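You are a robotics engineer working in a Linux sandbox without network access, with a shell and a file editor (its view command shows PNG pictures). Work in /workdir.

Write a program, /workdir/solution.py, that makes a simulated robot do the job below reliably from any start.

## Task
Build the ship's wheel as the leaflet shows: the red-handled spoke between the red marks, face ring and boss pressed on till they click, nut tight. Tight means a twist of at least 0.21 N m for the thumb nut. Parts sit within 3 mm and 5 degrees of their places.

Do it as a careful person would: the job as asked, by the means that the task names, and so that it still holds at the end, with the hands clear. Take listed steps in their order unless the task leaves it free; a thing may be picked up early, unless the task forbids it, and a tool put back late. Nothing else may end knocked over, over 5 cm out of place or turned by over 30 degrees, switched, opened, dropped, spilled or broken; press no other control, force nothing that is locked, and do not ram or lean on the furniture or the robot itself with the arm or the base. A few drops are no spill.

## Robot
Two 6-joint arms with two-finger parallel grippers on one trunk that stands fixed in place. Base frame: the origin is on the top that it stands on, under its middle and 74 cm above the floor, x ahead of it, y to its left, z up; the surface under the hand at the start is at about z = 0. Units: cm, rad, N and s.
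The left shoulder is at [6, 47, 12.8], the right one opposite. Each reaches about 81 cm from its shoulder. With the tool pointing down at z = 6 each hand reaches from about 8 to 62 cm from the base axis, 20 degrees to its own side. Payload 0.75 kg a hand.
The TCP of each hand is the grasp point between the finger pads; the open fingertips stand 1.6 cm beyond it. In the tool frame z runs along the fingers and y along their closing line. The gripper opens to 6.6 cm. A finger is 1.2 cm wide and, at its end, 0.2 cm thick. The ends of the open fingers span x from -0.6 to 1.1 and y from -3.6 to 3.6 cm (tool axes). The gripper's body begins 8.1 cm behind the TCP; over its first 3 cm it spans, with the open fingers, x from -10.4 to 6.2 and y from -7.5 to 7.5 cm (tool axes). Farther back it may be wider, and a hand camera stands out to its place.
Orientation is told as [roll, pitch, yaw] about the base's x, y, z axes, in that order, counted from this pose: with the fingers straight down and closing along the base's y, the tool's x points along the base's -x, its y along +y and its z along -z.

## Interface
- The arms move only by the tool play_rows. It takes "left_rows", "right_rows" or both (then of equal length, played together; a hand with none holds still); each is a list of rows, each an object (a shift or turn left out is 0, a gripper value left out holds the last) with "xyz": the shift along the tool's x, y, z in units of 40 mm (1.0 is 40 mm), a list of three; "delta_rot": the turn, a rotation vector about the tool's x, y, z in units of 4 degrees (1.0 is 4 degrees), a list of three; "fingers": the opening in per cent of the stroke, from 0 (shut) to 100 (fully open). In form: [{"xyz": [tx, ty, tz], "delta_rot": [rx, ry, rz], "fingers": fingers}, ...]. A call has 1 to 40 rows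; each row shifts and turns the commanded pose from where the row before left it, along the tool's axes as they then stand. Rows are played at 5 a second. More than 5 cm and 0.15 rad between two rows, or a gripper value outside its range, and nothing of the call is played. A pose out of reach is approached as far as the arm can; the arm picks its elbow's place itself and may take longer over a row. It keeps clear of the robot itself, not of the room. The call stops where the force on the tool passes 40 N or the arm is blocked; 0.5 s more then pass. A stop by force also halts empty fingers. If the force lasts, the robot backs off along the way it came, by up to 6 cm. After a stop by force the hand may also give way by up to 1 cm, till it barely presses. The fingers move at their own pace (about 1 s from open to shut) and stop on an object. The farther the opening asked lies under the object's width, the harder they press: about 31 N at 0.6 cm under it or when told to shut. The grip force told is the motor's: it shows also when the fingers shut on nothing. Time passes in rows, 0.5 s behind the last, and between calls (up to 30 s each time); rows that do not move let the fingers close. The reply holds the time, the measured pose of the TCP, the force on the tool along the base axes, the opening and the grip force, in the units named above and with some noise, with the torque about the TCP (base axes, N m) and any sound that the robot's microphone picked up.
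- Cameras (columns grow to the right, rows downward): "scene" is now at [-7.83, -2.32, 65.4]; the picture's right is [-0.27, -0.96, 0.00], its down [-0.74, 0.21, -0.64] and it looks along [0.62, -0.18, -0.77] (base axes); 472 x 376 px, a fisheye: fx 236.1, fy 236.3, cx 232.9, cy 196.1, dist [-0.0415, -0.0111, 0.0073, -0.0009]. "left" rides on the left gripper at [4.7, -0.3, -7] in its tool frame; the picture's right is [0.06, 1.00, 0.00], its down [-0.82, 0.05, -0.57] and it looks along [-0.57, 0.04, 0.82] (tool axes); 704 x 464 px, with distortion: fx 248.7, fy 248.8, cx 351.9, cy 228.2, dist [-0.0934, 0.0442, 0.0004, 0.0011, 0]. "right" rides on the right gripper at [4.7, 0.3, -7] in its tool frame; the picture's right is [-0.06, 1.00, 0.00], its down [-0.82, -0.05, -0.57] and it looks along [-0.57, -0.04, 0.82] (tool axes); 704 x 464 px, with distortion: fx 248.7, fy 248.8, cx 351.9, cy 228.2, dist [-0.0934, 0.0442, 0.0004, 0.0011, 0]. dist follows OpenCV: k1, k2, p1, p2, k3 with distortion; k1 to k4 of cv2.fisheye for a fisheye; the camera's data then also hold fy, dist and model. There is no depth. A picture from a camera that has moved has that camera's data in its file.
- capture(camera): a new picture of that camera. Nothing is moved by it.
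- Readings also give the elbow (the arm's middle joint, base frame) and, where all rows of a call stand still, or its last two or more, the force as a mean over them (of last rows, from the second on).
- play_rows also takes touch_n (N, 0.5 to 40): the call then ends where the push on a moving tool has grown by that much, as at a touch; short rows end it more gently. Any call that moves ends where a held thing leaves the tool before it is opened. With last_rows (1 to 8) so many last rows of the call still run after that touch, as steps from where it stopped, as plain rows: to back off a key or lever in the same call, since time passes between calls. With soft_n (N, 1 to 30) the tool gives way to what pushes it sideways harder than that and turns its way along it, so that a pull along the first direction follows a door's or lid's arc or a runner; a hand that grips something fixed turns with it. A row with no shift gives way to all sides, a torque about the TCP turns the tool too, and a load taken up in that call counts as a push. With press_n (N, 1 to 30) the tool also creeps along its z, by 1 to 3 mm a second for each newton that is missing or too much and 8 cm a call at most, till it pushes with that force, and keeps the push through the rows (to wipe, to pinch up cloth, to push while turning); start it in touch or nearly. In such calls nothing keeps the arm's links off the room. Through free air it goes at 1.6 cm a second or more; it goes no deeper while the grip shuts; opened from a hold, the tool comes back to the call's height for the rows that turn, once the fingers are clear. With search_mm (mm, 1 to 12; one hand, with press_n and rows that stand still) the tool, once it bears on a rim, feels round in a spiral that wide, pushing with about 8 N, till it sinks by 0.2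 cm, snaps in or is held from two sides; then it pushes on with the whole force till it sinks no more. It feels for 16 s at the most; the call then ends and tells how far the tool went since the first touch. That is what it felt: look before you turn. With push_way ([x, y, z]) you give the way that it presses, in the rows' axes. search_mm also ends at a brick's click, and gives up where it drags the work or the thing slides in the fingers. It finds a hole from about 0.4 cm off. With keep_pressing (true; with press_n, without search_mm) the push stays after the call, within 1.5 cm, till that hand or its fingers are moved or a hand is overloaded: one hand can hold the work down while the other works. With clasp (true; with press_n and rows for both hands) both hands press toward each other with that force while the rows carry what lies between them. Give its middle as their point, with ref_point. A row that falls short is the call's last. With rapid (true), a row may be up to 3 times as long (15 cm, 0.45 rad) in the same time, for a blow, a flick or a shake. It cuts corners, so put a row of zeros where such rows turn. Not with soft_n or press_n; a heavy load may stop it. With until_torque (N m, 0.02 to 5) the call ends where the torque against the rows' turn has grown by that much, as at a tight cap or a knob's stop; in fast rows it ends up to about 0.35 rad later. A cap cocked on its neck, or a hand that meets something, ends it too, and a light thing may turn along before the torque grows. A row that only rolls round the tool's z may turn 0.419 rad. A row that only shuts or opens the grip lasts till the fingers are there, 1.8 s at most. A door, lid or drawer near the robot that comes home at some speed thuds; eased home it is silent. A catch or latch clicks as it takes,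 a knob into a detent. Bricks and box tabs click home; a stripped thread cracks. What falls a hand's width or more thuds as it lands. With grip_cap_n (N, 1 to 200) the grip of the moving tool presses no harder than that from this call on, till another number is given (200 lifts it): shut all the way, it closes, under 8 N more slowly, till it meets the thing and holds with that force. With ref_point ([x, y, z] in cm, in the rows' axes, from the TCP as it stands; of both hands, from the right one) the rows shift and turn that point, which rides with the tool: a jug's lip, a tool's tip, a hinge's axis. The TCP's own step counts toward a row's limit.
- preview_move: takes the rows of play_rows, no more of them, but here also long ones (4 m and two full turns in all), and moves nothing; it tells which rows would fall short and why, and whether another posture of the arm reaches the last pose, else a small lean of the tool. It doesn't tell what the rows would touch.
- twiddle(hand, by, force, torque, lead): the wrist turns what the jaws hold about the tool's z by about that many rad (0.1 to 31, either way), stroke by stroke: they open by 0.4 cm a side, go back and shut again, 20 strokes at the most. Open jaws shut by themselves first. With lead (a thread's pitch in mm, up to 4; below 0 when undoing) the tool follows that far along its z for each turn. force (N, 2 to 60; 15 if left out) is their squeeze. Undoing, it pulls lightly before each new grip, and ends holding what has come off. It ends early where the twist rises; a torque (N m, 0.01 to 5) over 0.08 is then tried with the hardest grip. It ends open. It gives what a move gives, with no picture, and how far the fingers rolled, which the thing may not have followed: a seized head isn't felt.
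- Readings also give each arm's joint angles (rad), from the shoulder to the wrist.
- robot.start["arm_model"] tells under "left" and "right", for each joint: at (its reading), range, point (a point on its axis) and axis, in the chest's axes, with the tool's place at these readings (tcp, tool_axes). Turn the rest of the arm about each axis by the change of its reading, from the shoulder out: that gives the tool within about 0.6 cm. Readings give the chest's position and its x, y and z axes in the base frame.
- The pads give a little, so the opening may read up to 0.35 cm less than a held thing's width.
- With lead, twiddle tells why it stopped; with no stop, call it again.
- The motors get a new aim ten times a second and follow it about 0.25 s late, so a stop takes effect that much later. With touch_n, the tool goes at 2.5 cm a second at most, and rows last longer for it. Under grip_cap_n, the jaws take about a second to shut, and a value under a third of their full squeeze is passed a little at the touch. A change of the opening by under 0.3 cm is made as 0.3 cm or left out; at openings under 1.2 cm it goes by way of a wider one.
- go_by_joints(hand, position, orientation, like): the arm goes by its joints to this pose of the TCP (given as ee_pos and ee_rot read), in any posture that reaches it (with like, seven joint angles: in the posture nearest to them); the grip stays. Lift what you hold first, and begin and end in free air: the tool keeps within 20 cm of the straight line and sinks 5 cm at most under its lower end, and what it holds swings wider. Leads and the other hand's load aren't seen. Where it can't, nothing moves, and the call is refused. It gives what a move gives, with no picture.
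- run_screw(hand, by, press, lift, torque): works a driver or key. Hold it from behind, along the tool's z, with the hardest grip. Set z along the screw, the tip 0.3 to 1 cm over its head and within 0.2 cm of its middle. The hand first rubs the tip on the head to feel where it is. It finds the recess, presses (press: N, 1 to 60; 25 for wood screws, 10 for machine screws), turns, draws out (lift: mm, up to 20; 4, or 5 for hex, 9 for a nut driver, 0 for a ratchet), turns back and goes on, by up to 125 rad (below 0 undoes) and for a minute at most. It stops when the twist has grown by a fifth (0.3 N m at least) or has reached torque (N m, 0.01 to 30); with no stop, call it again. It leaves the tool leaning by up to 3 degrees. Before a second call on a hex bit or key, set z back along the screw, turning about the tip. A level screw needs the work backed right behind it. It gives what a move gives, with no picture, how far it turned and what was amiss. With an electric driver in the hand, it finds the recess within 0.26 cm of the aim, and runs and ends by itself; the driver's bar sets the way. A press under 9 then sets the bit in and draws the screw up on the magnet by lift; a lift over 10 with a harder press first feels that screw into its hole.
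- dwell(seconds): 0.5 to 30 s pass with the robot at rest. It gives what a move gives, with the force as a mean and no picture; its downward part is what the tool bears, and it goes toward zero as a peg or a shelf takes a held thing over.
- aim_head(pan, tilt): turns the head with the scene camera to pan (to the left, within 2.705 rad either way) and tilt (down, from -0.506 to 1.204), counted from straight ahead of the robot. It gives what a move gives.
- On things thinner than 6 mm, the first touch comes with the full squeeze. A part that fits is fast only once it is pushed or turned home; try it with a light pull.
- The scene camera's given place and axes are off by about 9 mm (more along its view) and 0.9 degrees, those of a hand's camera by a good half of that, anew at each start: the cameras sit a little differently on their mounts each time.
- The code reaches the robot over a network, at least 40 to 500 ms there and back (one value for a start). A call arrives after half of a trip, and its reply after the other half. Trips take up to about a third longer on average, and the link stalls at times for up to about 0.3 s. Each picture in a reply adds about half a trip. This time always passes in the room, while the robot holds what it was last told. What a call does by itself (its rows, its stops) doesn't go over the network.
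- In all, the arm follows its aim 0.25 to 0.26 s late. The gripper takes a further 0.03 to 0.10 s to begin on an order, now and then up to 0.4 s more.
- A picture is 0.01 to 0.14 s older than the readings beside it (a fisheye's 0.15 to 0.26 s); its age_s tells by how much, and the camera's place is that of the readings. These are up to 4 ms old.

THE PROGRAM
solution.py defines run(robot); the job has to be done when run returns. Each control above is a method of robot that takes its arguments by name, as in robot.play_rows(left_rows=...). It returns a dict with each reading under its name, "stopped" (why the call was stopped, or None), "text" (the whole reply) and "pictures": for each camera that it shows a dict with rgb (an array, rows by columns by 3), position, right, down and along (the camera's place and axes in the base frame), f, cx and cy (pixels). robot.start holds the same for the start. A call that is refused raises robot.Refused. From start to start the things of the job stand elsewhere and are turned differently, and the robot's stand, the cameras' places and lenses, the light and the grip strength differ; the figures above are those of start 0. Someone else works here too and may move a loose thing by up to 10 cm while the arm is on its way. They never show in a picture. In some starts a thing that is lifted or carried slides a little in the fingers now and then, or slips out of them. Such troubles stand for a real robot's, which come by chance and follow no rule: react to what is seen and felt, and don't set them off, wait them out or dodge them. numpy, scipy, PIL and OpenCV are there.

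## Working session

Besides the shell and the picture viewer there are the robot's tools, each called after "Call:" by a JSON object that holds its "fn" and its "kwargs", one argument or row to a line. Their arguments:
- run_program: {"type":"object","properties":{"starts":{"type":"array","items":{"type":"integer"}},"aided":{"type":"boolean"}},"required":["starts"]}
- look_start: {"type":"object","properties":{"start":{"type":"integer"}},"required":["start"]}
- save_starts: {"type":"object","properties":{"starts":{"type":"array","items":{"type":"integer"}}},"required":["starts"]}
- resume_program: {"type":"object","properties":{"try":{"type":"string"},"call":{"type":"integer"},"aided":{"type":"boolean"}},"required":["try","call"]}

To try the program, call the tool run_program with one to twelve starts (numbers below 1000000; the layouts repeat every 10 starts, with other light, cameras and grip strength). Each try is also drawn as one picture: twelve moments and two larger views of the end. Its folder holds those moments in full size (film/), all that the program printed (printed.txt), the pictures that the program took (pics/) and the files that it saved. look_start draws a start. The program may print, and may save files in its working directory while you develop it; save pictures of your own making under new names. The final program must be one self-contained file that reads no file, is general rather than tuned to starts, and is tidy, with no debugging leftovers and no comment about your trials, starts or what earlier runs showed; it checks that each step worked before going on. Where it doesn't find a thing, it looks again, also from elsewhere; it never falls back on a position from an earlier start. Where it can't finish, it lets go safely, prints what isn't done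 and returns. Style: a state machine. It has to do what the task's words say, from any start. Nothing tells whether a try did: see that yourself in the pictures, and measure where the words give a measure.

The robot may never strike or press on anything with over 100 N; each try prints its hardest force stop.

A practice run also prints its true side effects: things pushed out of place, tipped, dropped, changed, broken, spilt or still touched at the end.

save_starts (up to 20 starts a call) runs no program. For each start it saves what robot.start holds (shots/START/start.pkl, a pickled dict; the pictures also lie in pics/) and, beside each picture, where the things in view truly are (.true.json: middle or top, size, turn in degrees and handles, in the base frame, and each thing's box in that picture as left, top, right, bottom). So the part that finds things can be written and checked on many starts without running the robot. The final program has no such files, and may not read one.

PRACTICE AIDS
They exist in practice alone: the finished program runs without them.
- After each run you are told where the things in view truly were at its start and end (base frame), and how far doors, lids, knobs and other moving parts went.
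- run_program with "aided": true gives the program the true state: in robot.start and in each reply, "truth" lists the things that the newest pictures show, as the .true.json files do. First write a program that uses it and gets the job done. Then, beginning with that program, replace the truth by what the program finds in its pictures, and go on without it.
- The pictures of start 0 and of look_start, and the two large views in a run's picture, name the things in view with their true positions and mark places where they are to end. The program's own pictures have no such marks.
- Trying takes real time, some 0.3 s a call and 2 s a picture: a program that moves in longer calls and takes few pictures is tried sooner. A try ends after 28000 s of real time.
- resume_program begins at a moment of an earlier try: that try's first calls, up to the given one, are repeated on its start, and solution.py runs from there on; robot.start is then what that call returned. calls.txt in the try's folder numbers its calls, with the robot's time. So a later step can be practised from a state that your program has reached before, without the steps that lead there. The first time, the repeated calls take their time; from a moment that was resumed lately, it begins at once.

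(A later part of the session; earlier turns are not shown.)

Call:
{"fn": "run_program", "kwargs": {
  "starts": [140,141,142,143,144,145,146,147,148,149]
}}

```text
start 140: the program ran to its end; ended at 1043 s after 899 calls; force stops 0; side effects: none; picture: runs/044_start140/film.png
truly, at the start (base frame, cm): wheel back middle [21.1, -0.9, 3.1], turned 152.0 degrees; red handled spoke middle [30.1, 30.9, 2.3], turned -87.0 degrees; spoke middle [30.3, 27.1, 2.3], turned -87.0 degrees; spoke middle [30.5, 23.3, 2.3], turned -87.0 degrees; spoke middle [29.2, 49.8, 2.3], turned -87.0 degrees; spoke middle [29.4, 46.0, 2.3], turned -87.0 degrees; spoke middle [29.5, 42.3, 2.3], turned -87.0 degrees; spoke middle [29.7, 38.5, 2.3], turned -87.0 degrees; spoke middle [29.9, 34.7, 2.3], turned -87.0 degrees; hub plate middle [28.6, -31.7, 1.4], turned -88.0 degrees; face ring middle [27.1, -30.9, 2.2], turned 16.0 degrees; thumb nut middle [33.8, -47.0, 1.4], turned -88.0 degrees; red boss middle [24.9, -49.0, 1.8], turned 179.0 degrees; leaflet middle [55.0, -2.3, 13.3], turned -91.0 degrees; wheel parts board middle [28.8, -35.7, 0.8], turned -88.0 degrees; wheel parts board middle [29.3, 36.6, 1.3], turned -87.0 degrees
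truly, at the end (base frame, cm): wheel back middle [21.1, -1.0, 3.1], turned 152.0 degrees; red handled spoke middle [17.4, -7.9, 2.6], turned 152.0 degrees; spoke middle [18.9, 6.6, 2.6], turned 16.0 degrees; spoke middle [13.5, -3.3, 2.6], turned 107.0 degrees; spoke middle [28.6, 1.2, 2.6], turned -73.0 degrees; spoke middle [23.4, -8.6, 2.6], turned -163.0 degrees; spoke middle [28.0, -4.8, 2.6], turned -119.0 degrees; spoke middle [24.9, 6.0, 2.6], turned -29.0 degrees; spoke middle [14.1, 2.8, 2.6], turned 61.0 degrees; hub plate middle [21.1, -1.1, 3.9], turned -85.0 degrees; face ring middle [21.1, -1.0, 4.0], turned -29.0 degrees; thumb nut middle [21.1, -1.0, 4.8], turned -115.0 degrees; red boss middle [21.1, -1.0, 6.3], turned -149.0 degrees; wheel parts board middle [28.8, -35.7, 0.8], turned -88.0 degrees; wheel parts board middle [29.3, 36.5, 1.3], turned -87.0 degrees; leaflet middle [55.0, -2.3, 13.3], turned -91.0 degrees
truly, parts that move: left small pail handle turns from 0 (shut) to 266 (open) degrees: -0 at the start, -0 to -0 on the way, -0 at the end
The wheel is built.

start 141: the program ran to its end; ended at 1291 s after 937 calls; force stops 0; side effects: none; picture: runs/044_start141/film.png
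truly, at the start (base frame, cm): wheel back middle [24.8, 1.0, 3.1], turned 76.0 degrees; red handled spoke middle [37.0, 30.9, 2.3], turned -91.0 degrees; spoke middle [37.0, 27.1, 2.3], turned -91.0 degrees; spoke middle [36.9, 23.3, 2.3], turned -91.0 degrees; spoke middle [37.4, 49.9, 2.3], turned -91.0 degrees; spoke middle [37.3, 46.1, 2.3], turned -91.0 degrees; spoke middle [37.3, 42.3, 2.3], turned -91.0 degrees; spoke middle [37.2, 38.5, 2.3], turned -91.0 degrees; spoke middle [37.1, 34.7, 2.3], turned -91.0 degrees; hub plate middle [31.7, -29.7, 1.4], turned -92.0 degrees; face ring middle [31.7, -29.7, 2.2], turned -92.0 degrees; thumb nut middle [35.6, -46.4, 1.4], turned 76.0 degrees; red boss middle [28.2, -45.6, 1.8], turned -32.0 degrees; leaflet middle [58.9, -8.4, 13.3], turned -86.0 degrees; wheel parts board middle [31.6, -33.7, 0.8], turned -92.0 degrees; wheel parts board middle [36.6, 36.7, 1.3], turned -91.0 degrees
truly, at the end (base frame, cm): wheel back middle [24.7, 0.9, 3.1], turned 77.0 degrees; red handled spoke middle [17.1, 2.7, 2.6], turned 76.0 degrees; spoke middle [20.7, 7.6, 2.6], turned 31.0 degrees; spoke middle [31.4, 5.0, 2.6], turned -58.0 degrees; spoke middle [26.7, 8.5, 2.6], turned -13.0 degrees; spoke middle [22.9, -6.7, 2.6], turned 167.0 degrees; spoke middle [18.1, -3.2, 2.6], turned 122.0 degrees; spoke middle [28.8, -5.8, 2.6], turned -148.0 degrees; spoke middle [32.4, -0.9, 2.6], turned -103.0 degrees; hub plate middle [24.8, 0.9, 3.9], turned -49.0 degrees; face ring middle [24.7, 0.9, 4.0], turned -104.0 degrees; thumb nut middle [24.7, 0.9, 4.8], turned 93.0 degrees; red boss middle [24.7, 0.9, 6.3], turned -14.0 degrees; wheel parts board middle [31.6, -33.7, 0.8], turned -92.0 degrees; wheel parts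 board middle [36.6, 36.7, 1.3], turned -91.0 degrees; leaflet middle [58.9, -8.4, 13.3], turned -86.0 degrees
truly, parts that move: left small pail handle turns from 0 (shut) to 266 (open) degrees: -0 at the start, -0 to -0 on the way, -0 at the end
Setback with the hub plate: it is not in the fingers.
The wheel is built.

start 142: the program ran to its end; ended at 1209 s after 903 calls; force stops 0; side effects: none; picture: runs/044_start142/film.png
truly, at the start (base frame, cm): wheel back middle [29.7, 1.7, 3.1], turned -31.0 degrees; red handled spoke middle [35.9, 30.9, 2.3], turned -93.0 degrees; spoke middle [35.7, 27.1, 2.3], turned -93.0 degrees; spoke middle [35.5, 23.3, 2.3], turned -93.0 degrees; spoke middle [36.9, 49.9, 2.3], turned -93.0 degrees; spoke middle [36.7, 46.1, 2.3], turned -93.0 degrees; spoke middle [36.5, 42.3, 2.3], turned -93.0 degrees; spoke middle [36.3, 38.5, 2.3], turned -93.0 degrees; spoke middle [36.1, 34.7, 2.3], turned -93.0 degrees; hub plate middle [29.5, -29.3, 1.4], turned -76.0 degrees; face ring middle [29.5, -29.3, 2.2], turned -76.0 degrees; thumb nut middle [37.7, -43.3, 1.4], turned -76.0 degrees; red boss middle [29.0, -45.5, 1.8], turned -76.0 degrees; wheel parts board middle [30.5, -33.2, 0.8], turned -76.0 degrees; leaflet middle [60.4, 3.5, 13.3], turned -91.0 degrees; wheel parts board middle [35.6, 36.7, 1.3], turned -93.0 degrees
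truly, at the end (base frame, cm): wheel back middle [29.6, 1.7, 3.1], turned -31.0 degrees; red handled spoke middle [33.8, 8.5, 2.6], turned -31.0 degrees; spoke middle [31.5, -5.9, 2.6], turned -166.0 degrees; spoke middle [37.2, 3.7, 2.6], turned -76.0 degrees; spoke middle [36.4, -2.3, 2.6], turned -121.0 degrees; spoke middle [27.7, 9.4, 2.6], turned 14.0 degrees; spoke middle [22.9, 5.8, 2.6], turned 59.0 degrees; spoke middle [21.9, -0.1, 2.6], turned 104.0 degrees; spoke middle [25.6, -4.9, 2.6], turned 149.0 degrees; hub plate middle [29.7, 1.8, 3.9], turned -79.0 degrees; face ring middle [29.6, 1.7, 4.0], turned -121.0 degrees; thumb nut middle [29.6, 1.7, 4.8], turned -104.0 degrees; red boss middle [29.6, 1.7, 6.3], turned -46.0 degrees; wheel parts board middle [30.5, -33.2, 0.8], turned -76.0 degrees; wheel parts board middle [35.7, 36.7, 1.3], turned -93.0 degrees
truly, parts that move: left small pail handle turns from 0 (shut) to 266 (open) degrees: -0 at the start, -0 to -0 on the way, -0 at the end
The wheel is built.

start 143: the program ran to its end; ended at 1370 s after 963 calls; force stops 0; side effects: none; picture: runs/044_start143/film.png
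truly, at the start (base frame, cm): wheel back middle [24.2, 0.2, 3.1], turned 138.0 degrees; red handled spoke middle [34.7, 27.6, 2.3], turned -81.0 degrees; spoke middle [35.2, 23.8, 2.3], turned -81.0 degrees; spoke middle [35.8, 20.0, 2.3], turned -81.0 degrees; spoke middle [31.8, 46.3, 2.3], turned -81.0 degrees; spoke middle [32.4, 42.6, 2.3], turned -81.0 degrees; spoke middle [33.0, 38.8, 2.3], turned -81.0 degrees; spoke middle [33.5, 35.1, 2.3], turned -81.0 degrees; spoke middle [34.1, 31.3, 2.3], turned -81.0 degrees; hub plate middle [20.1, -49.1, 1.4], turned 93.0 degrees; face ring middle [30.7, -27.6, 2.2], turned 91.0 degrees; thumb nut middle [35.2, -46.1, 1.4], turned -92.0 degrees; red boss middle [26.2, -45.8, 1.8], turned -92.0 degrees; leaflet middle [61.2, 8.3, 13.3], turned -91.0 degrees; wheel parts board middle [31.1, -34.5, 0.8], turned -92.0 degrees; wheel parts board middle [33.3, 33.2, 1.3], turned -81.0 degrees
truly, at the end (base frame, cm): wheel back middle [24.2, 0.1, 3.1], turned 138.0 degrees; red handled spoke middle [19.0, -5.7, 2.6], turned 138.0 degrees; spoke middle [29.4, 6.0, 2.6], turned -42.0 degrees; spoke middle [16.4, -0.4, 2.6], turned 93.0 degrees; spoke middle [31.9, 0.6, 2.6], turned -87.0 degrees; spoke middle [24.6, -7.9, 2.6], turned -177.0 degrees; spoke middle [30.0, -5.1, 2.6], turned -131.0 degrees; spoke middle [23.7, 7.9, 2.6], turned 4.0 degrees; spoke middle [18.3, 5.3, 2.6], turned 48.0 degrees; hub plate middle [24.3, 0.1, 3.9], turned 117.0 degrees; face ring middle [24.2, 0.1, 4.0], turned 138.0 degrees; red boss middle [24.2, 0.1, 6.3], turned -74.0 degrees; wheel parts board middle [31.1, -34.5, 0.8], turned -92.0 degrees; wheel parts board middle [33.3, 33.1, 1.3], turned -81.0 degrees; leaflet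 middle [61.2, 8.3, 13.3], turned -91.0 degrees
truly, parts that move: left small pail handle turns from 0 (shut) to 266 (open) degrees: -0 at the start, -0 to -0 on the way, -0 at the end
Setback with the spoke: it isn't seen in its place.
Setback with the face ring: a move was stopped: stopped (right hand): the held thing left the tool; the commanded pose is now the measured one.
The wheel is built.

start 144: the program ran to its end; ended at 1267 s after 922 calls; force stops 0; side effects: none; picture: runs/044_start144/film.png
truly, at the start (base frame, cm): wheel back middle [25.2, 8.2, 3.1], turned 86.0 degrees; red handled spoke middle [30.3, 31.1, 2.3], turned -90.0 degrees; spoke middle [30.3, 27.3, 2.3], turned -90.0 degrees; spoke middle [30.3, 23.5, 2.3], turned -90.0 degrees; spoke middle [30.4, 50.1, 2.3], turned -90.0 degrees; spoke middle [30.4, 46.3, 2.3], turned -90.0 degrees; spoke middle [30.3, 42.5, 2.3], turned -90.0 degrees; spoke middle [30.3, 38.7, 2.3], turned -90.0 degrees; spoke middle [30.3, 34.9, 2.3], turned -90.0 degrees; hub plate middle [32.1, -21.4, 1.4], turned -82.0 degrees; face ring middle [32.1, -21.4, 2.2], turned -82.0 degrees; thumb nut middle [39.6, -38.9, 1.4], turned 140.0 degrees; red boss middle [32.0, -38.7, 1.8], turned 98.0 degrees; wheel parts board middle [29.8, 36.9, 1.3], turned -90.0 degrees; leaflet middle [60.3, 5.8, 13.3], turned -93.0 degrees; wheel parts board middle [32.7, -25.3, 0.8], turned -82.0 degrees
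truly, at the end (base frame, cm): wheel back middle [24.8, 8.8, 3.1], turned 85.0 degrees; red handled spoke middle [16.9, 9.4, 2.6], turned 86.0 degrees; spoke middle [25.4, 16.7, 2.6], turned -5.0 degrees; spoke middle [19.7, 14.8, 2.6], turned 40.0 degrees; spoke middle [32.6, 8.1, 2.6], turned -95.0 degrees; spoke middle [18.7, 3.6, 2.6], turned 131.0 degrees; spoke middle [24.1, 0.9, 2.6], turned 175.0 degrees; spoke middle [29.8, 2.8, 2.6], turned -139.0 degrees; spoke middle [30.8, 13.8, 2.6], turned -50.0 degrees; hub plate middle [24.8, 8.9, 3.9], turned -90.0 degrees; face ring middle [24.8, 8.8, 4.0], turned -94.0 degrees; thumb nut middle [24.8, 8.8, 4.8], turned 122.0 degrees; red boss middle [24.8, 8.8, 6.3], turned 125.0 degrees; wheel parts board middle [29.8, 36.9, 1.3], turned -90.0 degrees; wheel parts board middle [32.8, -25.3, 0.8], turned -81.0 degrees; leaflet middle [60.3, 5.8, 13.3], turned -93.0 degrees
The wheel is built.

start 145: the program ran to its end; ended at 1060 s after 909 calls; force stops 0; side effects: none; picture: runs/044_start145/film.png
truly, at the start (base frame, cm): wheel back middle [29.9, -0.3, 3.1], turned 161.0 degrees; red handled spoke middle [35.7, 29.0, 2.3], turned -98.0 degrees; spoke middle [35.2, 25.3, 2.3], turned -98.0 degrees; spoke middle [34.7, 21.5, 2.3], turned -98.0 degrees; spoke middle [38.2, 47.9, 2.3], turned -98.0 degrees; spoke middle [37.7, 44.1, 2.3], turned -98.0 degrees; spoke middle [37.2, 40.3, 2.3], turned -98.0 degrees; spoke middle [36.7, 36.6, 2.3], turned -98.0 degrees; spoke middle [36.2, 32.8, 2.3], turned -98.0 degrees; hub plate middle [41.1, -17.8, 1.2], turned 7.0 degrees; face ring middle [28.1, -32.5, 2.2], turned -178.0 degrees; thumb nut middle [34.6, -45.0, 1.4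], turned -86.0 degrees; red boss middle [25.6, -45.6, 1.8], turned -86.0 degrees; wheel parts board middle [35.9, 34.9, 1.3], turned -98.0 degrees; wheel parts board middle [29.4, -33.8, 0.8], turned -86.0 degrees; leaflet middle [61.0, 1.5, 13.3], turned -90.0 degrees
truly, at the end (base frame, cm): wheel back middle [29.8, -0.4, 3.1], turned 161.0 degrees; red handled spoke middle [27.3, -7.7, 2.6], turned 161.0 degrees; spoke middle [22.4, 2.1, 2.6], turned 71.0 degrees; spoke middle [26.4, 6.7, 2.6], turned 26.0 degrees; spoke middle [22.7, -3.8, 2.6], turned 116.0 degrees; spoke middle [33.3, -7.4, 2.6], turned -154.0 degrees; spoke middle [37.3, -2.9, 2.6], turned -108.0 degrees; spoke middle [36.9, 3.1, 2.6], turned -64.0 degrees; spoke middle [32.3, 7.0, 2.6], turned -18.0 degrees; hub plate middle [29.8, -0.4, 3.9], turned -12.0 degrees; face ring middle [29.8, -0.4, 4.0], turned 161.0 degrees; thumb nut middle [29.8, -0.4, 4.8], turned -86.0 degrees; red boss middle [29.8, -0.4, 6.3], turned -74.0 degrees; wheel parts board middle [29.4, -33.8, 0.8], turned -86.0 degrees; wheel parts board middle [35.9, 34.9, 1.3], turned -98.0 degrees
truly, parts that move: left small pail handle turns from 0 (shut) to 266 (open) degrees: -0 at the start, -0 to -0 on the way, -0 at the end
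The wheel is built.

start 146: the program ran to its end; ended at 1281 s after 950 calls; force stops 0; side effects: none; picture: runs/044_start146/film.png
truly, at the start (base frame, cm): wheel back middle [34.9, 1.8, 3.1], turned 157.0 degrees; red handled spoke middle [32.9, 30.3, 2.3], turned -89.0 degrees; spoke middle [32.9, 26.5, 2.3], turned -89.0 degrees; spoke middle [33.0, 22.7, 2.3], turned -89.0 degrees; spoke middle [32.7, 49.3, 2.3], turned -89.0 degrees; spoke middle [32.7, 45.5, 2.3], turned -89.0 degrees; spoke middle [32.8, 41.7, 2.3], turned -89.0 degrees; spoke middle [32.8, 37.9, 2.3], turned -89.0 degrees; spoke middle [32.9, 34.1, 2.3], turned -89.0 degrees; hub plate middle [31.0, -31.2, 1.4], turned -94.0 degrees; face ring middle [29.9, -28.4, 2.2], turned 170.0 degrees; thumb nut middle [34.5, -46.9, 1.4], turned -94.0 degrees; red boss middle [25.5, -46.3, 1.8], turned -94.0 degrees; wheel parts board middle [30.8, -35.1, 0.8], turned -94.0 degrees; leaflet middle [59.5, -1.5, 13.3], turned -90.0 degrees; wheel parts board middle [32.3, 36.1, 1.3], turned -89.0 degrees
truly, at the end (base frame, cm): wheel back middle [34.6, 1.6, 3.1], turned 157.0 degrees; red handled spoke middle [31.5, -5.7, 2.6], turned 157.0 degrees; spoke middle [27.3, 4.8, 2.6], turned 67.0 degrees; spoke middle [27.2, -1.4, 2.6], turned 112.0 degrees; spoke middle [37.4, -5.8, 2.6], turned -158.0 degrees; spoke middle [41.9, -1.6, 2.6], turned -113.0 degrees; spoke middle [41.9, 4.5, 2.6], turned -68.0 degrees; spoke middle [37.7, 8.9, 2.6], turned -23.0 degrees; spoke middle [31.7, 9.0, 2.6], turned 22.0 degrees; hub plate middle [34.6, 1.6, 3.9], turned -88.0 degrees; face ring middle [34.6, 1.6, 4.0], turned 156.0 degrees; thumb nut middle [34.6, 1.6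, 4.8], turned -92.0 degrees; red boss middle [34.6, 1.6, 6.3], turned -58.0 degrees; wheel parts board middle [30.8, -35.1, 0.8], turned -94.0 degrees; wheel parts board middle [32.3, 36.0, 1.3], turned -89.0 degrees
truly, parts that move: left small pail handle turns from 0 (shut) to 266 (open) degrees: -0 at the start, -0 to -0 on the way, -0 at the end
The wheel is built.

start 147: the program ran to its end; ended at 1308 s after 889 calls; force stops 0; side effects: none; picture: runs/044_start147/film.png
truly, at the start (base frame, cm): wheel back middle [26.4, 1.5, 3.1], turned -19.0 degrees; red handled spoke middle [27.7, 32.4, 2.3], turned -98.0 degrees; spoke middle [27.2, 28.6, 2.3], turned -98.0 degrees; spoke middle [26.6, 24.9, 2.3], turned -98.0 degrees; spoke middle [30.4, 51.2, 2.3], turned -98.0 degrees; spoke middle [29.9, 47.4, 2.3], turned -98.0 degrees; spoke middle [29.3, 43.7, 2.3], turned -98.0 degrees; spoke middle [28.8, 39.9, 2.3], turned -98.0 degrees; spoke middle [28.3, 36.1, 2.3], turned -98.0 degrees; hub plate middle [23.7, -44.7, 1.4], turned 66.0 degrees; face ring middle [34.3, -27.2, 2.2], turned -87.0 degrees; thumb nut middle [39.7, -42.4, 1.4], turned -87.0 degrees; red boss middle [32.1, -41.2, 1.8], turned -132.0 degrees; wheel parts board middle [34.6, -31.2, 0.8], turned -87.0 degrees; leaflet middle [60.1, 1.2, 13.3], turned -91.0 degrees; wheel parts board middle [28.0, 38.2, 1.3], turned -98.0 degrees
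truly, at the end (base frame, cm): wheel back middle [26.3, 1.3, 3.1], turned -19.0 degrees; red handled spoke middle [28.9, 8.7, 2.6], turned -19.0 degrees; spoke middle [33.7, -1.2, 2.6], turned -109.0 degrees; spoke middle [33.3, 4.8, 2.6], turned -63.0 degrees; spoke middle [19.3, -2.3, 2.6], turned 116.0 degrees; spoke middle [22.9, 8.4, 2.6], turned 26.0 degrees; spoke middle [18.8, 3.8, 2.6], turned 71.0 degrees; spoke middle [23.8, -6.1, 2.6], turned 161.0 degrees; spoke middle [29.8, -5.7, 2.6], turned -153.0 degrees; hub plate middle [26.3, 1.2, 3.9], turned 77.0 degrees; face ring middle [26.3, 1.3, 4.0], turned -19.0 degrees; thumb nut middle [26.3, 1.3, 4.8], turned -119.0 degrees; red boss middle [26.3, 1.3, 6.3], turned -121.0 degrees; wheel parts board middle [28.0, 38.1, 1.3], turned -98.0 degrees; wheel parts board middle [34.6, -31.2, 0.8], turned -87.0 degrees
truly, parts that move: left small pail handle turns from 0 (shut) to 266 (open) degrees: -0 at the start, -0 to -0 on the way, -0 at the end
The wheel is built.

start 148: the program ran to its end; ended at 1271 s after 963 calls; force stops 0; side effects: none; picture: runs/044_start148/film.png
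truly, at the start (base frame, cm): wheel back middle [32.4, 2.8, 3.1], turned -35.0 degrees; red handled spoke middle [30.0, 30.1, 2.3], turned -100.0 degrees; spoke middle [29.4, 26.3, 2.3], turned -100.0 degrees; spoke middle [28.7, 22.6, 2.3], turned -100.0 degrees; spoke middle [33.4, 48.8, 2.3], turned -100.0 degrees; spoke middle [32.7, 45.0, 2.3], turned -100.0 degrees; spoke middle [32.0, 41.3, 2.3], turned -100.0 degrees; spoke middle [31.4, 37.5, 2.3], turned -100.0 degrees; spoke middle [30.7, 33.8, 2.3], turned -100.0 degrees; hub plate middle [30.9, -33.2, 1.4], turned -88.0 degrees; face ring middle [30.1, -28.7, 2.2], turned 74.0 degrees; thumb nut middle [35.9, -48.6, 1.4], turned -88.0 degrees; red boss middle [26.3, -47.2, 1.8], turned -174.0 degrees; leaflet middle [59.4, 2.6, 13.3], turned -94.0 degrees; wheel parts board middle [31.0, -37.2, 0.8], turned -88.0 degrees; wheel parts board middle [30.5, 35.9, 1.3], turned -100.0 degrees
truly, at the end (base frame, cm): wheel back middle [32.3, 2.8, 3.1], turned -35.0 degrees; red handled spoke middle [36.8, 9.3, 2.6], turned -35.0 degrees; spoke middle [38.7, -1.6, 2.6], turned -125.0 degrees; spoke middle [40.0, 4.2, 2.6], turned -80.0 degrees; spoke middle [33.6, -4.9, 2.6], turned -170.0 degrees; spoke middle [31.0, 10.6, 2.6], turned 10.0 degrees; spoke middle [25.9, 7.4, 2.6], turned 54.0 degrees; spoke middle [24.5, 1.5, 2.6], turned 100.0 degrees; spoke middle [27.8, -3.6, 2.6], turned 145.0 degrees; hub plate middle [32.2, 2.8, 3.9], turned -92.0 degrees; face ring middle [32.3, 2.8, 4.0], turned 54.0 degrees; thumb nut middle [32.3, 2.8, 4.8], turned -96.0 degrees; red boss middle [32.3, 2.8, 6.3], turned -147.0 degrees; wheel parts board middle [31.0, -37.2, 0.8], turned -88.0 degrees; wheel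 parts board middle [30.5, 35.8, 1.3], turned -100.0 degrees; leaflet middle [59.4, 2.6, 13.3], turned -94.0 degrees
truly, parts that move: left small pail handle turns from 0 (shut) to 266 (open) degrees: -0 at the start, -0 to -0 on the way, -0 at the end
The wheel is built.

start 149: the program ran to its end; ended at 1039 s after 908 calls; force stops 0; side effects: none; picture: runs/044_start149/film.png
truly, at the start (base frame, cm): wheel back middle [25.5, 0.2, 3.1], turned 33.0 degrees; red handled spoke middle [29.8, 32.6, 2.3], turned -102.0 degrees; spoke middle [29.0, 28.8, 2.3], turned -102.0 degrees; spoke middle [28.2, 25.1, 2.3], turned -102.0 degrees; spoke middle [33.7, 51.1, 2.3], turned -102.0 degrees; spoke middle [32.9, 47.4, 2.3], turned -102.0 degrees; spoke middle [32.2, 43.7, 2.3], turned -102.0 degrees; spoke middle [31.4, 40.0, 2.3], turned -102.0 degrees; spoke middle [30.6, 36.3, 2.3], turned -102.0 degrees; hub plate middle [29.2, -32.1, 1.4], turned -89.0 degrees; face ring middle [28.7, -33.0, 2.2], turned -3.0 degrees; thumb nut middle [34.0, -47.6, 1.4], turned -89.0 degrees; red boss middle [25.0, -47.7, 1.8], turned -89.0 degrees; leaflet middle [59.9, 7.2, 13.3], turned -87.0 degrees; wheel parts board middle [30.4, 38.3, 1.3], turned -102.0 degrees; wheel parts board middle [29.3, -36.1, 0.8], turned -89.0 degrees
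truly, at the end (base frame, cm): wheel back middle [25.5, 0.1, 3.1], turned 33.0 degrees; red handled spoke middle [21.2, 6.6, 2.6], turned 33.0 degrees; spoke middle [32.0, 4.3, 2.6], turned -57.0 degrees; spoke middle [27.1, 7.8, 2.6], turned -12.0 degrees; spoke middle [24.0, -7.5, 2.6], turned 168.0 degrees; spoke middle [19.0, -4.2, 2.6], turned 123.0 degrees; spoke middle [17.7, 1.7, 2.6], turned 78.0 degrees; spoke middle [29.7, -6.5, 2.6], turned -147.0 degrees; spoke middle [33.2, -1.5, 2.6], turned -102.0 degrees; hub plate middle [25.5, 0.1, 3.9], turned -85.0 degrees; face ring middle [25.5, 0.1, 4.0], turned -57.0 degrees; thumb nut middle [25.5, 0.1, 4.8], turned -100.0 degrees; red boss middle [25.5, 0.1, 6.3], turned -84.0 degrees; wheel parts board middle [29.3, -36.1, 0.8], turned -89.0 degrees; wheel parts board middle [30.4, 38.3, 1.3], turned -102.0 degrees; leaflet middle [59.9, 7.2, 13.3], turned -87.0 degrees
The wheel is built.
```

View /workdir/runs/044_start143/film.png

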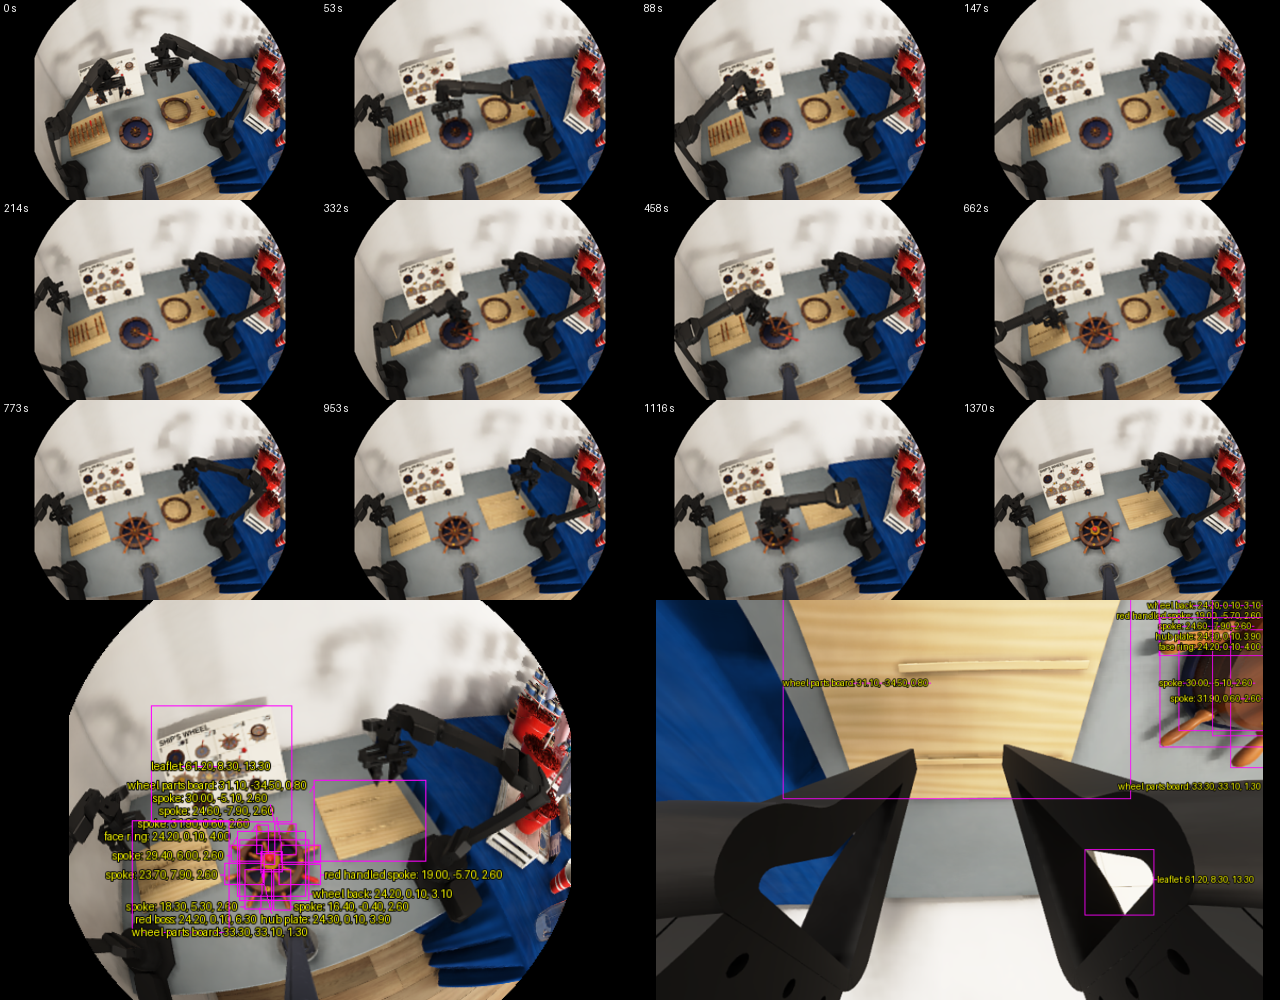

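```bash
cd /workdir; ls runs/044_start141; head -c 1500 runs/044_start141/calls.txt; echo; grep -n -i "left the tool\|thud\|stopped" runs/044_start14*/calls.txt | cut -c1-220 | head -40; awk 'length>125' solution.py
```

```text
calls.txt
film
film.png
pics
printed.txt
solution.py
1 1.0 s go_by_joints
2 3.3 s play_rows
3 4.3 s go_by_joints
4 5.3 s go_by_joints
5 6.4 s go_by_joints
6 8.6 s play_rows
7 9.6 s go_by_joints
8 10.7 s go_by_joints
9 12.5 s play_rows
10 12.8 s capture
11 14.6 s play_rows
12 14.8 s capture
13 18.5 s go_by_joints
14 21.8 s play_rows
15 22.8 s go_by_joints
16 23.8 s go_by_joints
17 24.1 s capture
18 26.3 s go_by_joints
19 29.4 s play_rows
20 30.5 s go_by_joints
21 31.5 s go_by_joints
22 31.8 s capture
23 34.0 s go_by_joints
24 36.2 s play_rows
25 37.2 s go_by_joints
26 38.3 s go_by_joints
27 39.4 s go_by_joints
28 39.7 s capture
29 41.7 s go_by_joints
30 42.7 s go_by_joints
31 43.8 s go_by_joints
32 44.8 s go_by_joints
33 49.3 s play_rows
34 50.3 s go_by_joints
35 51.3 s go_by_joints
36 52.4 s go_by_joints
37 52.8 s capture
38 55.4 s go_by_joints
39 56.4 s go_by_joints
40 57.5 s go_by_joints
41 58.5 s go_by_joints
42 61.2 s play_rows
43 62.2 s go_by_joints
44 63.2 s go_by_joints
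45 63.5 s capture
46 65.5 s go_by_joints
47 66.6 s go_by_joints
48 67.6 s go_by_joints
49 68.6 s go_by_joints
50 72.4 s play_rows
51 73.4 s go_by_joints
52 74.4 s go_by_joints
53 76.1 s play_rows
54 76.3 s capture
55 78.1 s play_rows
56 78.4 s capture
57 82.0 s go_by_joints
58 85.0 s play_rows
59 86.0 s go_by_joints
60 87.0 s go_by_joints
61 87.4 s capture
62 89.5 s go_by_joints
63 92.8 s play_rows
64 93.8 s go_by_joints
65 94.8 s go_by_joints
66 95.1 s capture
67 97.1 s go_by_joints
68 99.4 s play_rows
69 100.4 s go_by_joints
70 101.5 s go_by_joints
71 1
        outer = fit_outline(view, self.shape, shifted(fit.pose, 0.4 * unit(view.eye - fit.pose[:3, 3])), self.DOUBT, (3, 2, 2))
```

```bash
cd /workdir; for d in runs/0[2-4]*; do if [ -f $d/printed.txt ]; then grep -H "Setback" $d/printed.txt | sed 's/runs\///; s/\/printed.txt//; s/Setback with the//; s/; the commanded.*//' | awk '{c[$0]++} END{for(k in c) print k, "x" c[k]}'; fi; done | grep -i "left the tool\|not in the fingers" | cut -c1-170; ls runs | cut -d_ -f1 | uniq -c | awk '{printf "%s:%s ", $2,$1}'; cat dev/drops.py; cat dev/debug.py; cat dev/resume.py
```

```text
024_start36: face ring: a move was stopped: stopped (right hand): the held thing left the tool x1
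026_start47: thumb nut: a move was stopped: stopped (right hand): the held thing left the tool x2
036_start101: hub plate: a move was stopped: stopped (right hand): the held thing left the tool x1
038_start55: face ring: a move was stopped: stopped (right hand): the held thing left the tool x1
038_start56: hub plate: it is not in the fingers. x1
039_start118: face ring: a move was stopped: stopped in row 1 (right hand): the held thing left the tool x1
041_start110: face ring: a move was stopped: stopped in row 12 (right hand): the held thing left the tool x1
041_start110: face ring: a move was stopped: stopped (right hand): the held thing left the tool x1
041_start116: face ring: a move was stopped: stopped in row 1 (right hand): the held thing left the tool x1
041_start116: face ring: a move was stopped: stopped (right hand): the held thing left the tool x2
042_start116: hub plate: a move was stopped: stopped (right hand): the held thing left the tool x1
043_start122: thumb nut: a move was stopped: stopped in row 10 (right hand): the held thing left the tool x1
044_start141: hub plate: it is not in the fingers. x1
044_start143: face ring: a move was stopped: stopped (right hand): the held thing left the tool x1
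002:1 003:1 004:1 005:2 006:1 007:1 008:1 009:1 010:1 011:2 012:2 013:2 014:6 015:6 016:2 017:2 018:1 019:1 020:1 021:1 022:2 023:3 024:6 025:6 026:6 028:1 029:12 030:6 031:4 032:1 033:1 034:1 035:1 036:2 037:1 038:8 039:10 040:1 041:4 042:4 043:12 044:10 class Dropper(Job):
    def __init__(s, robot):
        super().__init__(robot)
        s.rng = np.random.default_rng(int(abs(robot.start['left_ee_pos'][0] * 1e4 + robot.start['pictures']['scene']['f'] * 1e3)))
        s.todo = [s.steps[k] for k in s.rng.choice(8, SPOKES, replace=False)] + [x for x, p in zip(s.steps[8:], CHANCES) if s.rng.random() < p]
    def carry(s):
        if s.step in s.todo:
            s.todo.remove(s.step); arm = s.arm
            s.place = s.best_place(arm, inv(s.held), arm.tool, {})[1]
            share = s.rng.choice([0, s.rng.uniform(.1, .9), s.rng.uniform(.1, .9), 1])
            end = s.goal(5); start = arm.over(arm.tool, s.rng.uniform(6, 11) if share == 0 else 11)
            if share == 0: arm.move(start)
            elif share == 1: arm.travel(end)
            else:
                p = arm.path_to([start, arm.over(end, 11)], 3); arm.travel(arm.chain.forward(p[2 + int(share * (len(p) - 3))] + arm.offsets))
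            play({arm: [{'fingers': 100 * min(6.6, s.step.width + .7) / 6.6}] * 2})
            arm.set_opening(0)
            print('DROP', s.part.name, round(share, 2), arm.tool[:3, 3].round(1)); DEBUG.log('DROP', s.part.name, share, arm.tool[:3, 3])
            raise Trouble('dropped')
        return super().carry()
def run(robot):
    job = Dropper(DEBUG.wrap(robot))
    try: job.run()
    finally: DEBUG.flush()
import pickle, time, os
np.set_printoptions(precision=3, suppress=True, linewidth=220)
class Spy:
    def __init__(s, robot):
        s.r = robot; s.start = robot.start; s.Refused = robot.Refused; s.n = 0; s.t = robot.start.get('time', 0); s.truth = robot.start.get('truth')
    def __getattr__(s, name):
        def call(**k):
            brief = {a: (len(b) if a.endswith('rows') and isinstance(b, list) else b) for a, b in k.items() if a not in ('like', 'position', 'orientation')}
            try: r = getattr(s.r, name)(**k)
            except s.Refused as e:
                DEBUG.log('REFUSED', name, brief, e); raise
            s.n += 1; s.t = r.get('time', s.t); s.truth = r.get('truth') or s.truth
            if name == 'capture': s.rgb = r['pictures'][k['camera']]
            extra = {a: b for a, b in r.items() if not a.startswith(('left_', 'right_', 'chest', 'head', 'left joints', 'right joints')) and a not in ('time', 'text', 'pictures', 'truth', 'taken') and b is not None}
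            h = k.get('hand') or ('left' if 'left_rows' in k else 'right')
            print(s.n, s.t, name, brief, *([r[h + '_ee_pos'], 'F', r[h + '_ft_force'], 'M', r[h + '_moment'], r[h + '_opening'], r[h + '_grip_force']] if h + '_ee_pos' in r else []), extra or '', file=DEBUG.calls, flush=True)
            extra.pop('stops so far', None)
            if extra: DEBUG.log('   >>', name, str(extra)[:300])
            return r
        return call
class Debug:
    def __init__(s):
        s.f = open('log.txt', 'w'); s.calls = open('mycalls.txt', 'w'); s.les = open('lessons.txt', 'w'); s.k = 0; s.robot = None; os.makedirs('v', exist_ok=True); s.pending = None
    def wrap(s, robot):
        s.robot = Spy(robot); return s.robot
    def log(s, *a):
        print('[%d %.0f v%d]' % (s.robot.n, s.robot.t, s.k), *[np.round(x, 3) if isinstance(x, (float, np.floating)) else x for x in a], file=s.f, flush=True)
    def view(s, arm, view):
        s.flush(); s.k += 1; view.number = s.k; view.fits = []; pic = s.robot.rgb
        cv2.imwrite('v/%03d.jpg' % s.k, pic['rgb'][..., ::-1], [1, 95])
        s.pending = (view, dict({a: b for a, b in pic.items() if a != 'rgb'}, pose=view.pose.copy(), tool=view.tool, hidden=cv2.imencode('.png', view.hidden)[1], side=arm and arm.side, opening=arm and arm.opening, truth=s.robot.truth))
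        s.flush()
    def flush(s):
        if s.pending: pickle.dump(dict(s.pending[1], fits=s.pending[0].fits), open('v/%03d.pkl' % s.pending[0].number, 'wb'))
    def fit(s, view, frame, points, found, name):
        if hasattr(view, 'fits'): view.fits.append((name, frame, view.project(carry(frame, points)).astype(np.float16), found))
    def step(s, arm, goal, change):
        print(s.robot.n, arm.side[0], (change * 1000).round(0), ((arm.joints - goal) * 1000).round(0), (10 * difference(arm.chain.forward(arm.joints), arm.chain.forward(goal))[:3]).round(1), '|', *goal.round(3), s.job.arm.opening, s.now, file=s.les, flush=True)
    def true(s, name):
        return [t for t in (s.robot.truth or []) if t['name'] == name]
DEBUG = Debug()
def _mm(six): return np.r_[six[:3] * 10, np.degrees(six[3:])].round(1)
def _brief(part, step=None):
    name = {'boss': 'red boss', 'red-handled spoke': 'red handled spoke'}.get(part.name, part.name); w = DEBUG.true('wheel back')
    T = DEBUG.true(name)
    if name == 'spoke' and w: T = [t for t in T if norm(np.subtract(t['centre'], w[0]['centre'])) < 13 and abs(wrap(np.radians(t['yaw'] - w[0]['yaw']) - bearing((step or DEBUG.job.step).place[:, 0]))) < .35]
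    return ' '.join('T%s %d/%d' % (np.round(np.array(t['centre']) - ([*w[0]['centre'][:2], 0] if w and name != 'wheel back' else 0), 1).tolist(), t['yaw'], t['tilt']) for t in T)
def _state(job, state):
    DEBUG.job = job; DEBUG.now = state.__name__; DEBUG.log('==', state.__name__, job.part.name if job.steps else '', len(job.steps), job.arm.side)
DEBUG.mm, DEBUG.brief, DEBUG.state = _mm, _brief, _state
def _trouble(job, trouble):
    DEBUG.log('!! TROUBLE', trouble)
    try:
        r = job.robot.r.capture(camera='scene'); DEBUG.robot.n += 1
        cv2.imwrite('v/%03d_scene.jpg' % DEBUG.k, r['pictures']['scene']['rgb'][..., ::-1], [1, 95])
        name = {'boss': 'red boss', 'red-handled spoke': 'red handled spoke'}.get(job.part.name, job.part.name)
        DEBUG.log('   truth', [(t['centre'], t['yaw'], t['tilt']) for t in r.get('truth') or [] if t['name'] in (name, 'wheel back')])
    except Exception as e: DEBUG.log('   no scene', e)
DEBUG.trouble = _trouble

def _path(arm, path):
    c = [arm.crowding(j) for j in path]
    if max(c) > .5: DEBUG.log('CROWDED', arm.side, round(max(c), 1), np.argmax(c), len(c), arm.chain.forward(path[np.argmax(c)])[:3, 3].round(), path[np.argmax(c)])
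DEBUG.path = _path
def run(robot):
    spy = DEBUG.wrap(robot)
    print(list(robot.start)[:40], list(robot.start.get('pictures', {})))
    if 'arm_model' not in robot.start:
        spy.start = dict(pickle.load(open('/workdir/shots/%d/start.pkl' % SAVED, 'rb')), **robot.start)
    if 'scene' not in spy.start.get('pictures', {}):
        spy.start = dict(spy.start, pictures=robot.capture(camera='scene')['pictures'])
    job = Job(spy)
    try: job.run()
    finally: DEBUG.flush()
```

```bash
cd /workdir; for r in 024_start36 026_start47 036_start101 038_start55 038_start56 039_start118 042_start116 043_start122; do echo "== $r"; if [ -f runs/$r/log.txt ]; then grep -n -B3 -A2 "TROUBLE.*\(left the tool\|not in the fingers\)" runs/$r/log.txt | cut -c1-200 | grep -v ">>" ; grep -B3 "left the tool" runs/$r/mycalls.txt | cut -c1-110; fi; done
```

```text
== 024_start36
423-[652 705 v107] == carry face ring 4 right
424-[658 711 v108] wheel 0.887 592 [ 0.4  0.9  0.8  0.3 -0.2  0.1] T[34.9, 1.8, 3.1] 157/0
426:[662 715 v108] !! TROUBLE a move was stopped: stopped (right hand): the held thing left the tool; the commanded pose is now the measured one
427-[663 715 v108]    truth [([34.9, 1.8, 3.1], 157.0, 0), ([30.0, -29.9, 2.2], 169.0, 0)]
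428-[663 715 v108] == recover face ring 4 right
659 712.2 go_by_joints {'hand': 'right'} [31.82, -36.38, 6.37] F [2.5, 1.0, -3.0] M [-0.05, 0.03, 0.02] 2.0 32
660 713.1 go_by_joints {'hand': 'right'} [31.56, -36.47, 8.53] F [0.2, -0.7, -5.9] M [0.03, -0.14, -0.03] 2.0 
661 714.0 go_by_joints {'hand': 'right'} [31.51, -36.42, 11.09] F [-0.5, 0.8, -3.1] M [0.02, -0.19, -0.01] 2.3
662 714.7 go_by_joints {'hand': 'right'} [31.54, -36.46, 11.19] F [2.1, 1.0, 2.4] M [-0.04, 0.23, 0.0] 0.0 25.
== 026_start47
356-[705 993 v98] gripped 2.88 [ 0.4  0.   0.3 -0.3  0.  -0. ]
357-[707 996 v98] == carry thumb nut 2 right
359:[708 997 v98] !! TROUBLE a move was stopped: stopped (right hand): the held thing left the tool; the commanded pose is now the measured one
360-[709 997 v98]    truth [([26.4, 1.5, 3.1], -19.0, 0), ([40.2, -42.4, 1.4], -84.0, 0)]
361-[709 997 v98] == recover thumb nut 2 right
--
374-[751 1062 v102] gripped 2.88 [-0.4  0.  -0.5 -0.2  0.1 -0.1]
375-[753 1064 v102] == carry thumb nut 2 right
377:[755 1067 v102] !! TROUBLE a move was stopped: stopped (right hand): the held thing left the tool; the commanded pose is now the measured one
378-[756 1067 v102]    truth [([26.4, 1.5, 3.1], -19.0, 0), ([40.2, -42.4, 1.4], -75.0, 0)]
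379-[756 1067 v102] == recover thumb nut 2 right
705 993.3 play_rows {'right_rows': 2} [39.51, -42.59, 2.79] F [2.2, 0.1, -0.8] M [0.01, 0.19, -0.02] 2.88 28.1
706 994.4 go_by_joints {'hand': 'right'} [39.51, -42.59, 2.8] F [2.0, 1.1, -3.4] M [0.01, 0.02, -0.02] 2.88 28
707 995.5 go_by_joints {'hand': 'right'} [39.5, -42.57, 5.52] F [-0.1, 0.0, -4.6] M [0.05, -0.19, -0.01] 3.01 
708 996.7 go_by_joints {'hand': 'right'} [39.5, -42.56, 5.64] F [1.0, -0.5, 0.3] M [0.0, 0.09, 0.0] 0.0 19.5 {
--
752 1063.1 go_by_joints {'hand': 'right'} [40.1, -42.5, 2.88] F [0.3, -0.2, -3.4] M [0.03, -0.02, 0.02] 2.88 2
753 1064.2 go_by_joints {'hand': 'right'} [40.04, -42.49, 5.58] F [0.3, -0.2, -5.5] M [0.03, -0.16, -0.02] 2.8
754 1065.6 go_by_joints {'hand': 'right'} [40.07, -42.5, 5.69] F [1.4, 0.7, -5.5] M [0.02, -0.14, 0.01] 2.88 2
755 1067.2 go_by_joints {'hand': 'right'} [40.01, -42.49, 8.42] F [2.3, 0.3, 0.7] M [-0.02, 0.18, 0.0] 0.0 22.
== 036_start101
327-[645 855 v88] gripped 5.34 [-0.2  0.   0.3 -0.   0.1 -0.1]
328-[647 857 v88] == carry hub plate 3 right
330:[650 860 v88] !! TROUBLE a move was stopped: stopped (right hand): the held thing left the tool; the commanded pose is now the measured one
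331-[651 860 v88]    truth [([24.8, 1.0, 3.1], 76.0, 0), ([31.7, -29.9, 1.4], -95.0, 0)]
332-[651 860 v88] == recover hub plate 3 right
647 856.7 go_by_joints {'hand': 'right'} [31.94, -30.38, 5.43] F [0.1, 0.6, -5.3] M [0.05, -0.07, 0.01] 5.34 3
648 857.8 go_by_joints {'hand': 'right'} [31.95, -30.38, 5.52] F [2.1, 0.8, -4.8] M [-0.11, 0.08, 0.03] 5.34 3
649 858.9 go_by_joints {'hand': 'right'} [31.93, -30.43, 8.23] F [0.1, 1.1, -4.8] M [0.07, -0.12, -0.05] 5.01 
650 859.6 go_by_joints {'hand': 'right'} [31.93, -30.42, 8.33] F [-0.7, 0.7, 0.6] M [-0.03, -0.02, 0.0] 0.0 18
== 038_start55
277-[531 584 v70] == grip face ring 4 right
278-[539 591 v70] gripped 2.02 [ 0.   0.1  0.2 -0.1  0.2 -0.1]
280:[541 594 v70] !! TROUBLE a move was stopped: stopped (right hand): the held thing left the tool; the commanded pose is now the measured one
281-[542 594 v70]    truth [([29.9, -0.3, 3.1], 161.0, 0), ([28.1, -32.6, 2.2], -179.0, 0)]
282-[542 594 v70] == recover face ring 4 right
538 589.9 go_by_joints {'hand': 'right'} [31.64, -40.33, 3.22] F [0.3, -0.3, -1.0] M [0.01, 0.0, 0.01] 4.45 0.
539 591.2 play_rows {'right_rows': 2} [31.64, -40.33, 3.23] F [-0.2, -0.4, -0.5] M [0.01, 0.0, -0.02] 2.02 29.
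540 592.1 go_by_joints {'hand': 'right'} [31.65, -40.32, 3.28] F [0.2, 0.4, -4.5] M [-0.04, -0.16, 0.05] 2.02 
541 593.5 go_by_joints {'hand': 'right'} [31.65, -40.35, 6.02] F [0.4, -0.6, 1.1] M [-0.06, 0.07, 0.0] 0.0 22.
== 038_start56
351-[692 760 v89] lying 0.791 296 [ 30.876 -31.83    0.92 ] [ 1.4  0.6 -0.3  0.1  0.2  0. ]
352-[692 760 v89] == grip hub plate 3 right
353-[700 768 v89] gripped 0.0 [-0.3  0.   0.1 -0.1  0.1 -0.3]
354:[700 768 v89] !! TROUBLE it is not in the fingers
355-[701 768 v89]    truth [([34.9, 1.8, 3.1], 157.0, 0), ([29.1, -38.9, 1.4], -94.0, 0)]
356-[701 768 v89] == recover hub plate 3 right
== 039_start118
291-[561 670 v78] gripped 1.97 [ 0.   0.8 -2.   0.1  0.3 -0.3]
292-[563 672 v78] == carry face ring 4 right
294:[564 673 v78] !! TROUBLE a move was stopped: stopped in row 1 (right hand): the held thing left the tool; the commanded pose is now the measured one
295-[565 673 v78]    truth [([32.4, 2.8, 3.1], -35.0, 0), ([30.1, -29.3, 2.2], 74.0, 0)]
296-[565 673 v78] == recover face ring 4 right
561 670.3 play_rows {'right_rows': 2} [31.16, -37.43, 3.47] F [0.3, -0.4, -0.6] M [-0.02, -0.11, 0.05] 1.97 32
562 671.2 go_by_joints {'hand': 'right'} [31.15, -37.42, 3.48] F [-0.2, 0.2, -4.6] M [-0.05, -0.17, 0.03] 1.97
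563 672.2 go_by_joints {'hand': 'right'} [31.18, -37.5, 6.25] F [0.8, -0.2, -6.0] M [0.01, -0.11, 0.01] 2.07 2
564 673.3 play_rows {'left_rows': 2} [28.13, 32.83, 20.58] F [-0.9, 0.6, -2.7] M [-0.03, -0.11, 0.0] 6.6 0.0 {
== 042_start116
451-[887 1120 v118] gripped 5.52 [-0.5  0.  -0.  -0.  -0.1 -0.1]
452-[889 1122 v118] == carry hub plate 3 right
454:[892 1126 v118] !! TROUBLE a move was stopped: stopped (right hand): the held thing left the tool; the commanded pose is now the measured one
455-[893 1126 v118]    truth [([34.7, 1.5, 3.1], 156.0, 0), ([31.0, -31.4, 1.4], -92.0, 0)]
456-[893 1126 v118] == recover hub plate 3 right
889 1122.4 go_by_joints {'hand': 'right'} [30.8, -30.86, 5.48] F [-1.2, 0.0, -6.0] M [0.05, -0.19, 0.02] 5.52 
890 1123.5 go_by_joints {'hand': 'right'} [30.82, -30.83, 5.61] F [3.3, 1.1, -3.1] M [-0.1, 0.17, 0.07] 5.52 3
891 1124.6 go_by_joints {'hand': 'right'} [30.72, -30.86, 8.21] F [0.2, -0.5, -5.8] M [0.09, -0.15, 0.0] 5.61 
892 1125.5 go_by_joints {'hand': 'right'} [30.73, -30.84, 8.33] F [-1.8, -1.0, 0.2] M [0.02, -0.15, 0.01] 1.12
== 043_start122
357-[701 921 v90] gripped 2.8 [-0.3  0.  -0.  -0.  -0.  -0.1]
358-[703 923 v90] == carry thumb nut 2 right
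360:[708 930 v90] !! TROUBLE a move was stopped: stopped in row 10 (right hand): the held thing left the tool; the commanded pose is now the measured one
361-[709 930 v90]    truth [([29.7, 1.7, 3.1], -31.0, 0), ([36.0, -23.1, 2.4], -64.0, 90)]
362-[709 930 v90] == recover thumb nut 2 right
705 925.0 go_by_joints {'hand': 'right'} [37.73, -43.37, 8.01] F [-0.5, 0.1, -4.6] M [0.07, -0.11, 0.01] 2.8 3
706 926.1 go_by_joints {'hand': 'right'} [37.73, -43.33, 10.79] F [-0.4, 1.1, -5.4] M [-0.02, -0.15, 0.03] 2.8
707 927.1 go_by_joints {'hand': 'right'} [37.83, -43.33, 10.85] F [4.6, 0.3, 0.5] M [-0.01, 0.16, 0.0] 2.8 31.
708 930.5 play_rows {'right_rows': 16} [33.48, -18.03, 11.25] F [0.5, 0.7, 0.3] M [0.03, 0.06, -0.02] 0.0 24.3
```

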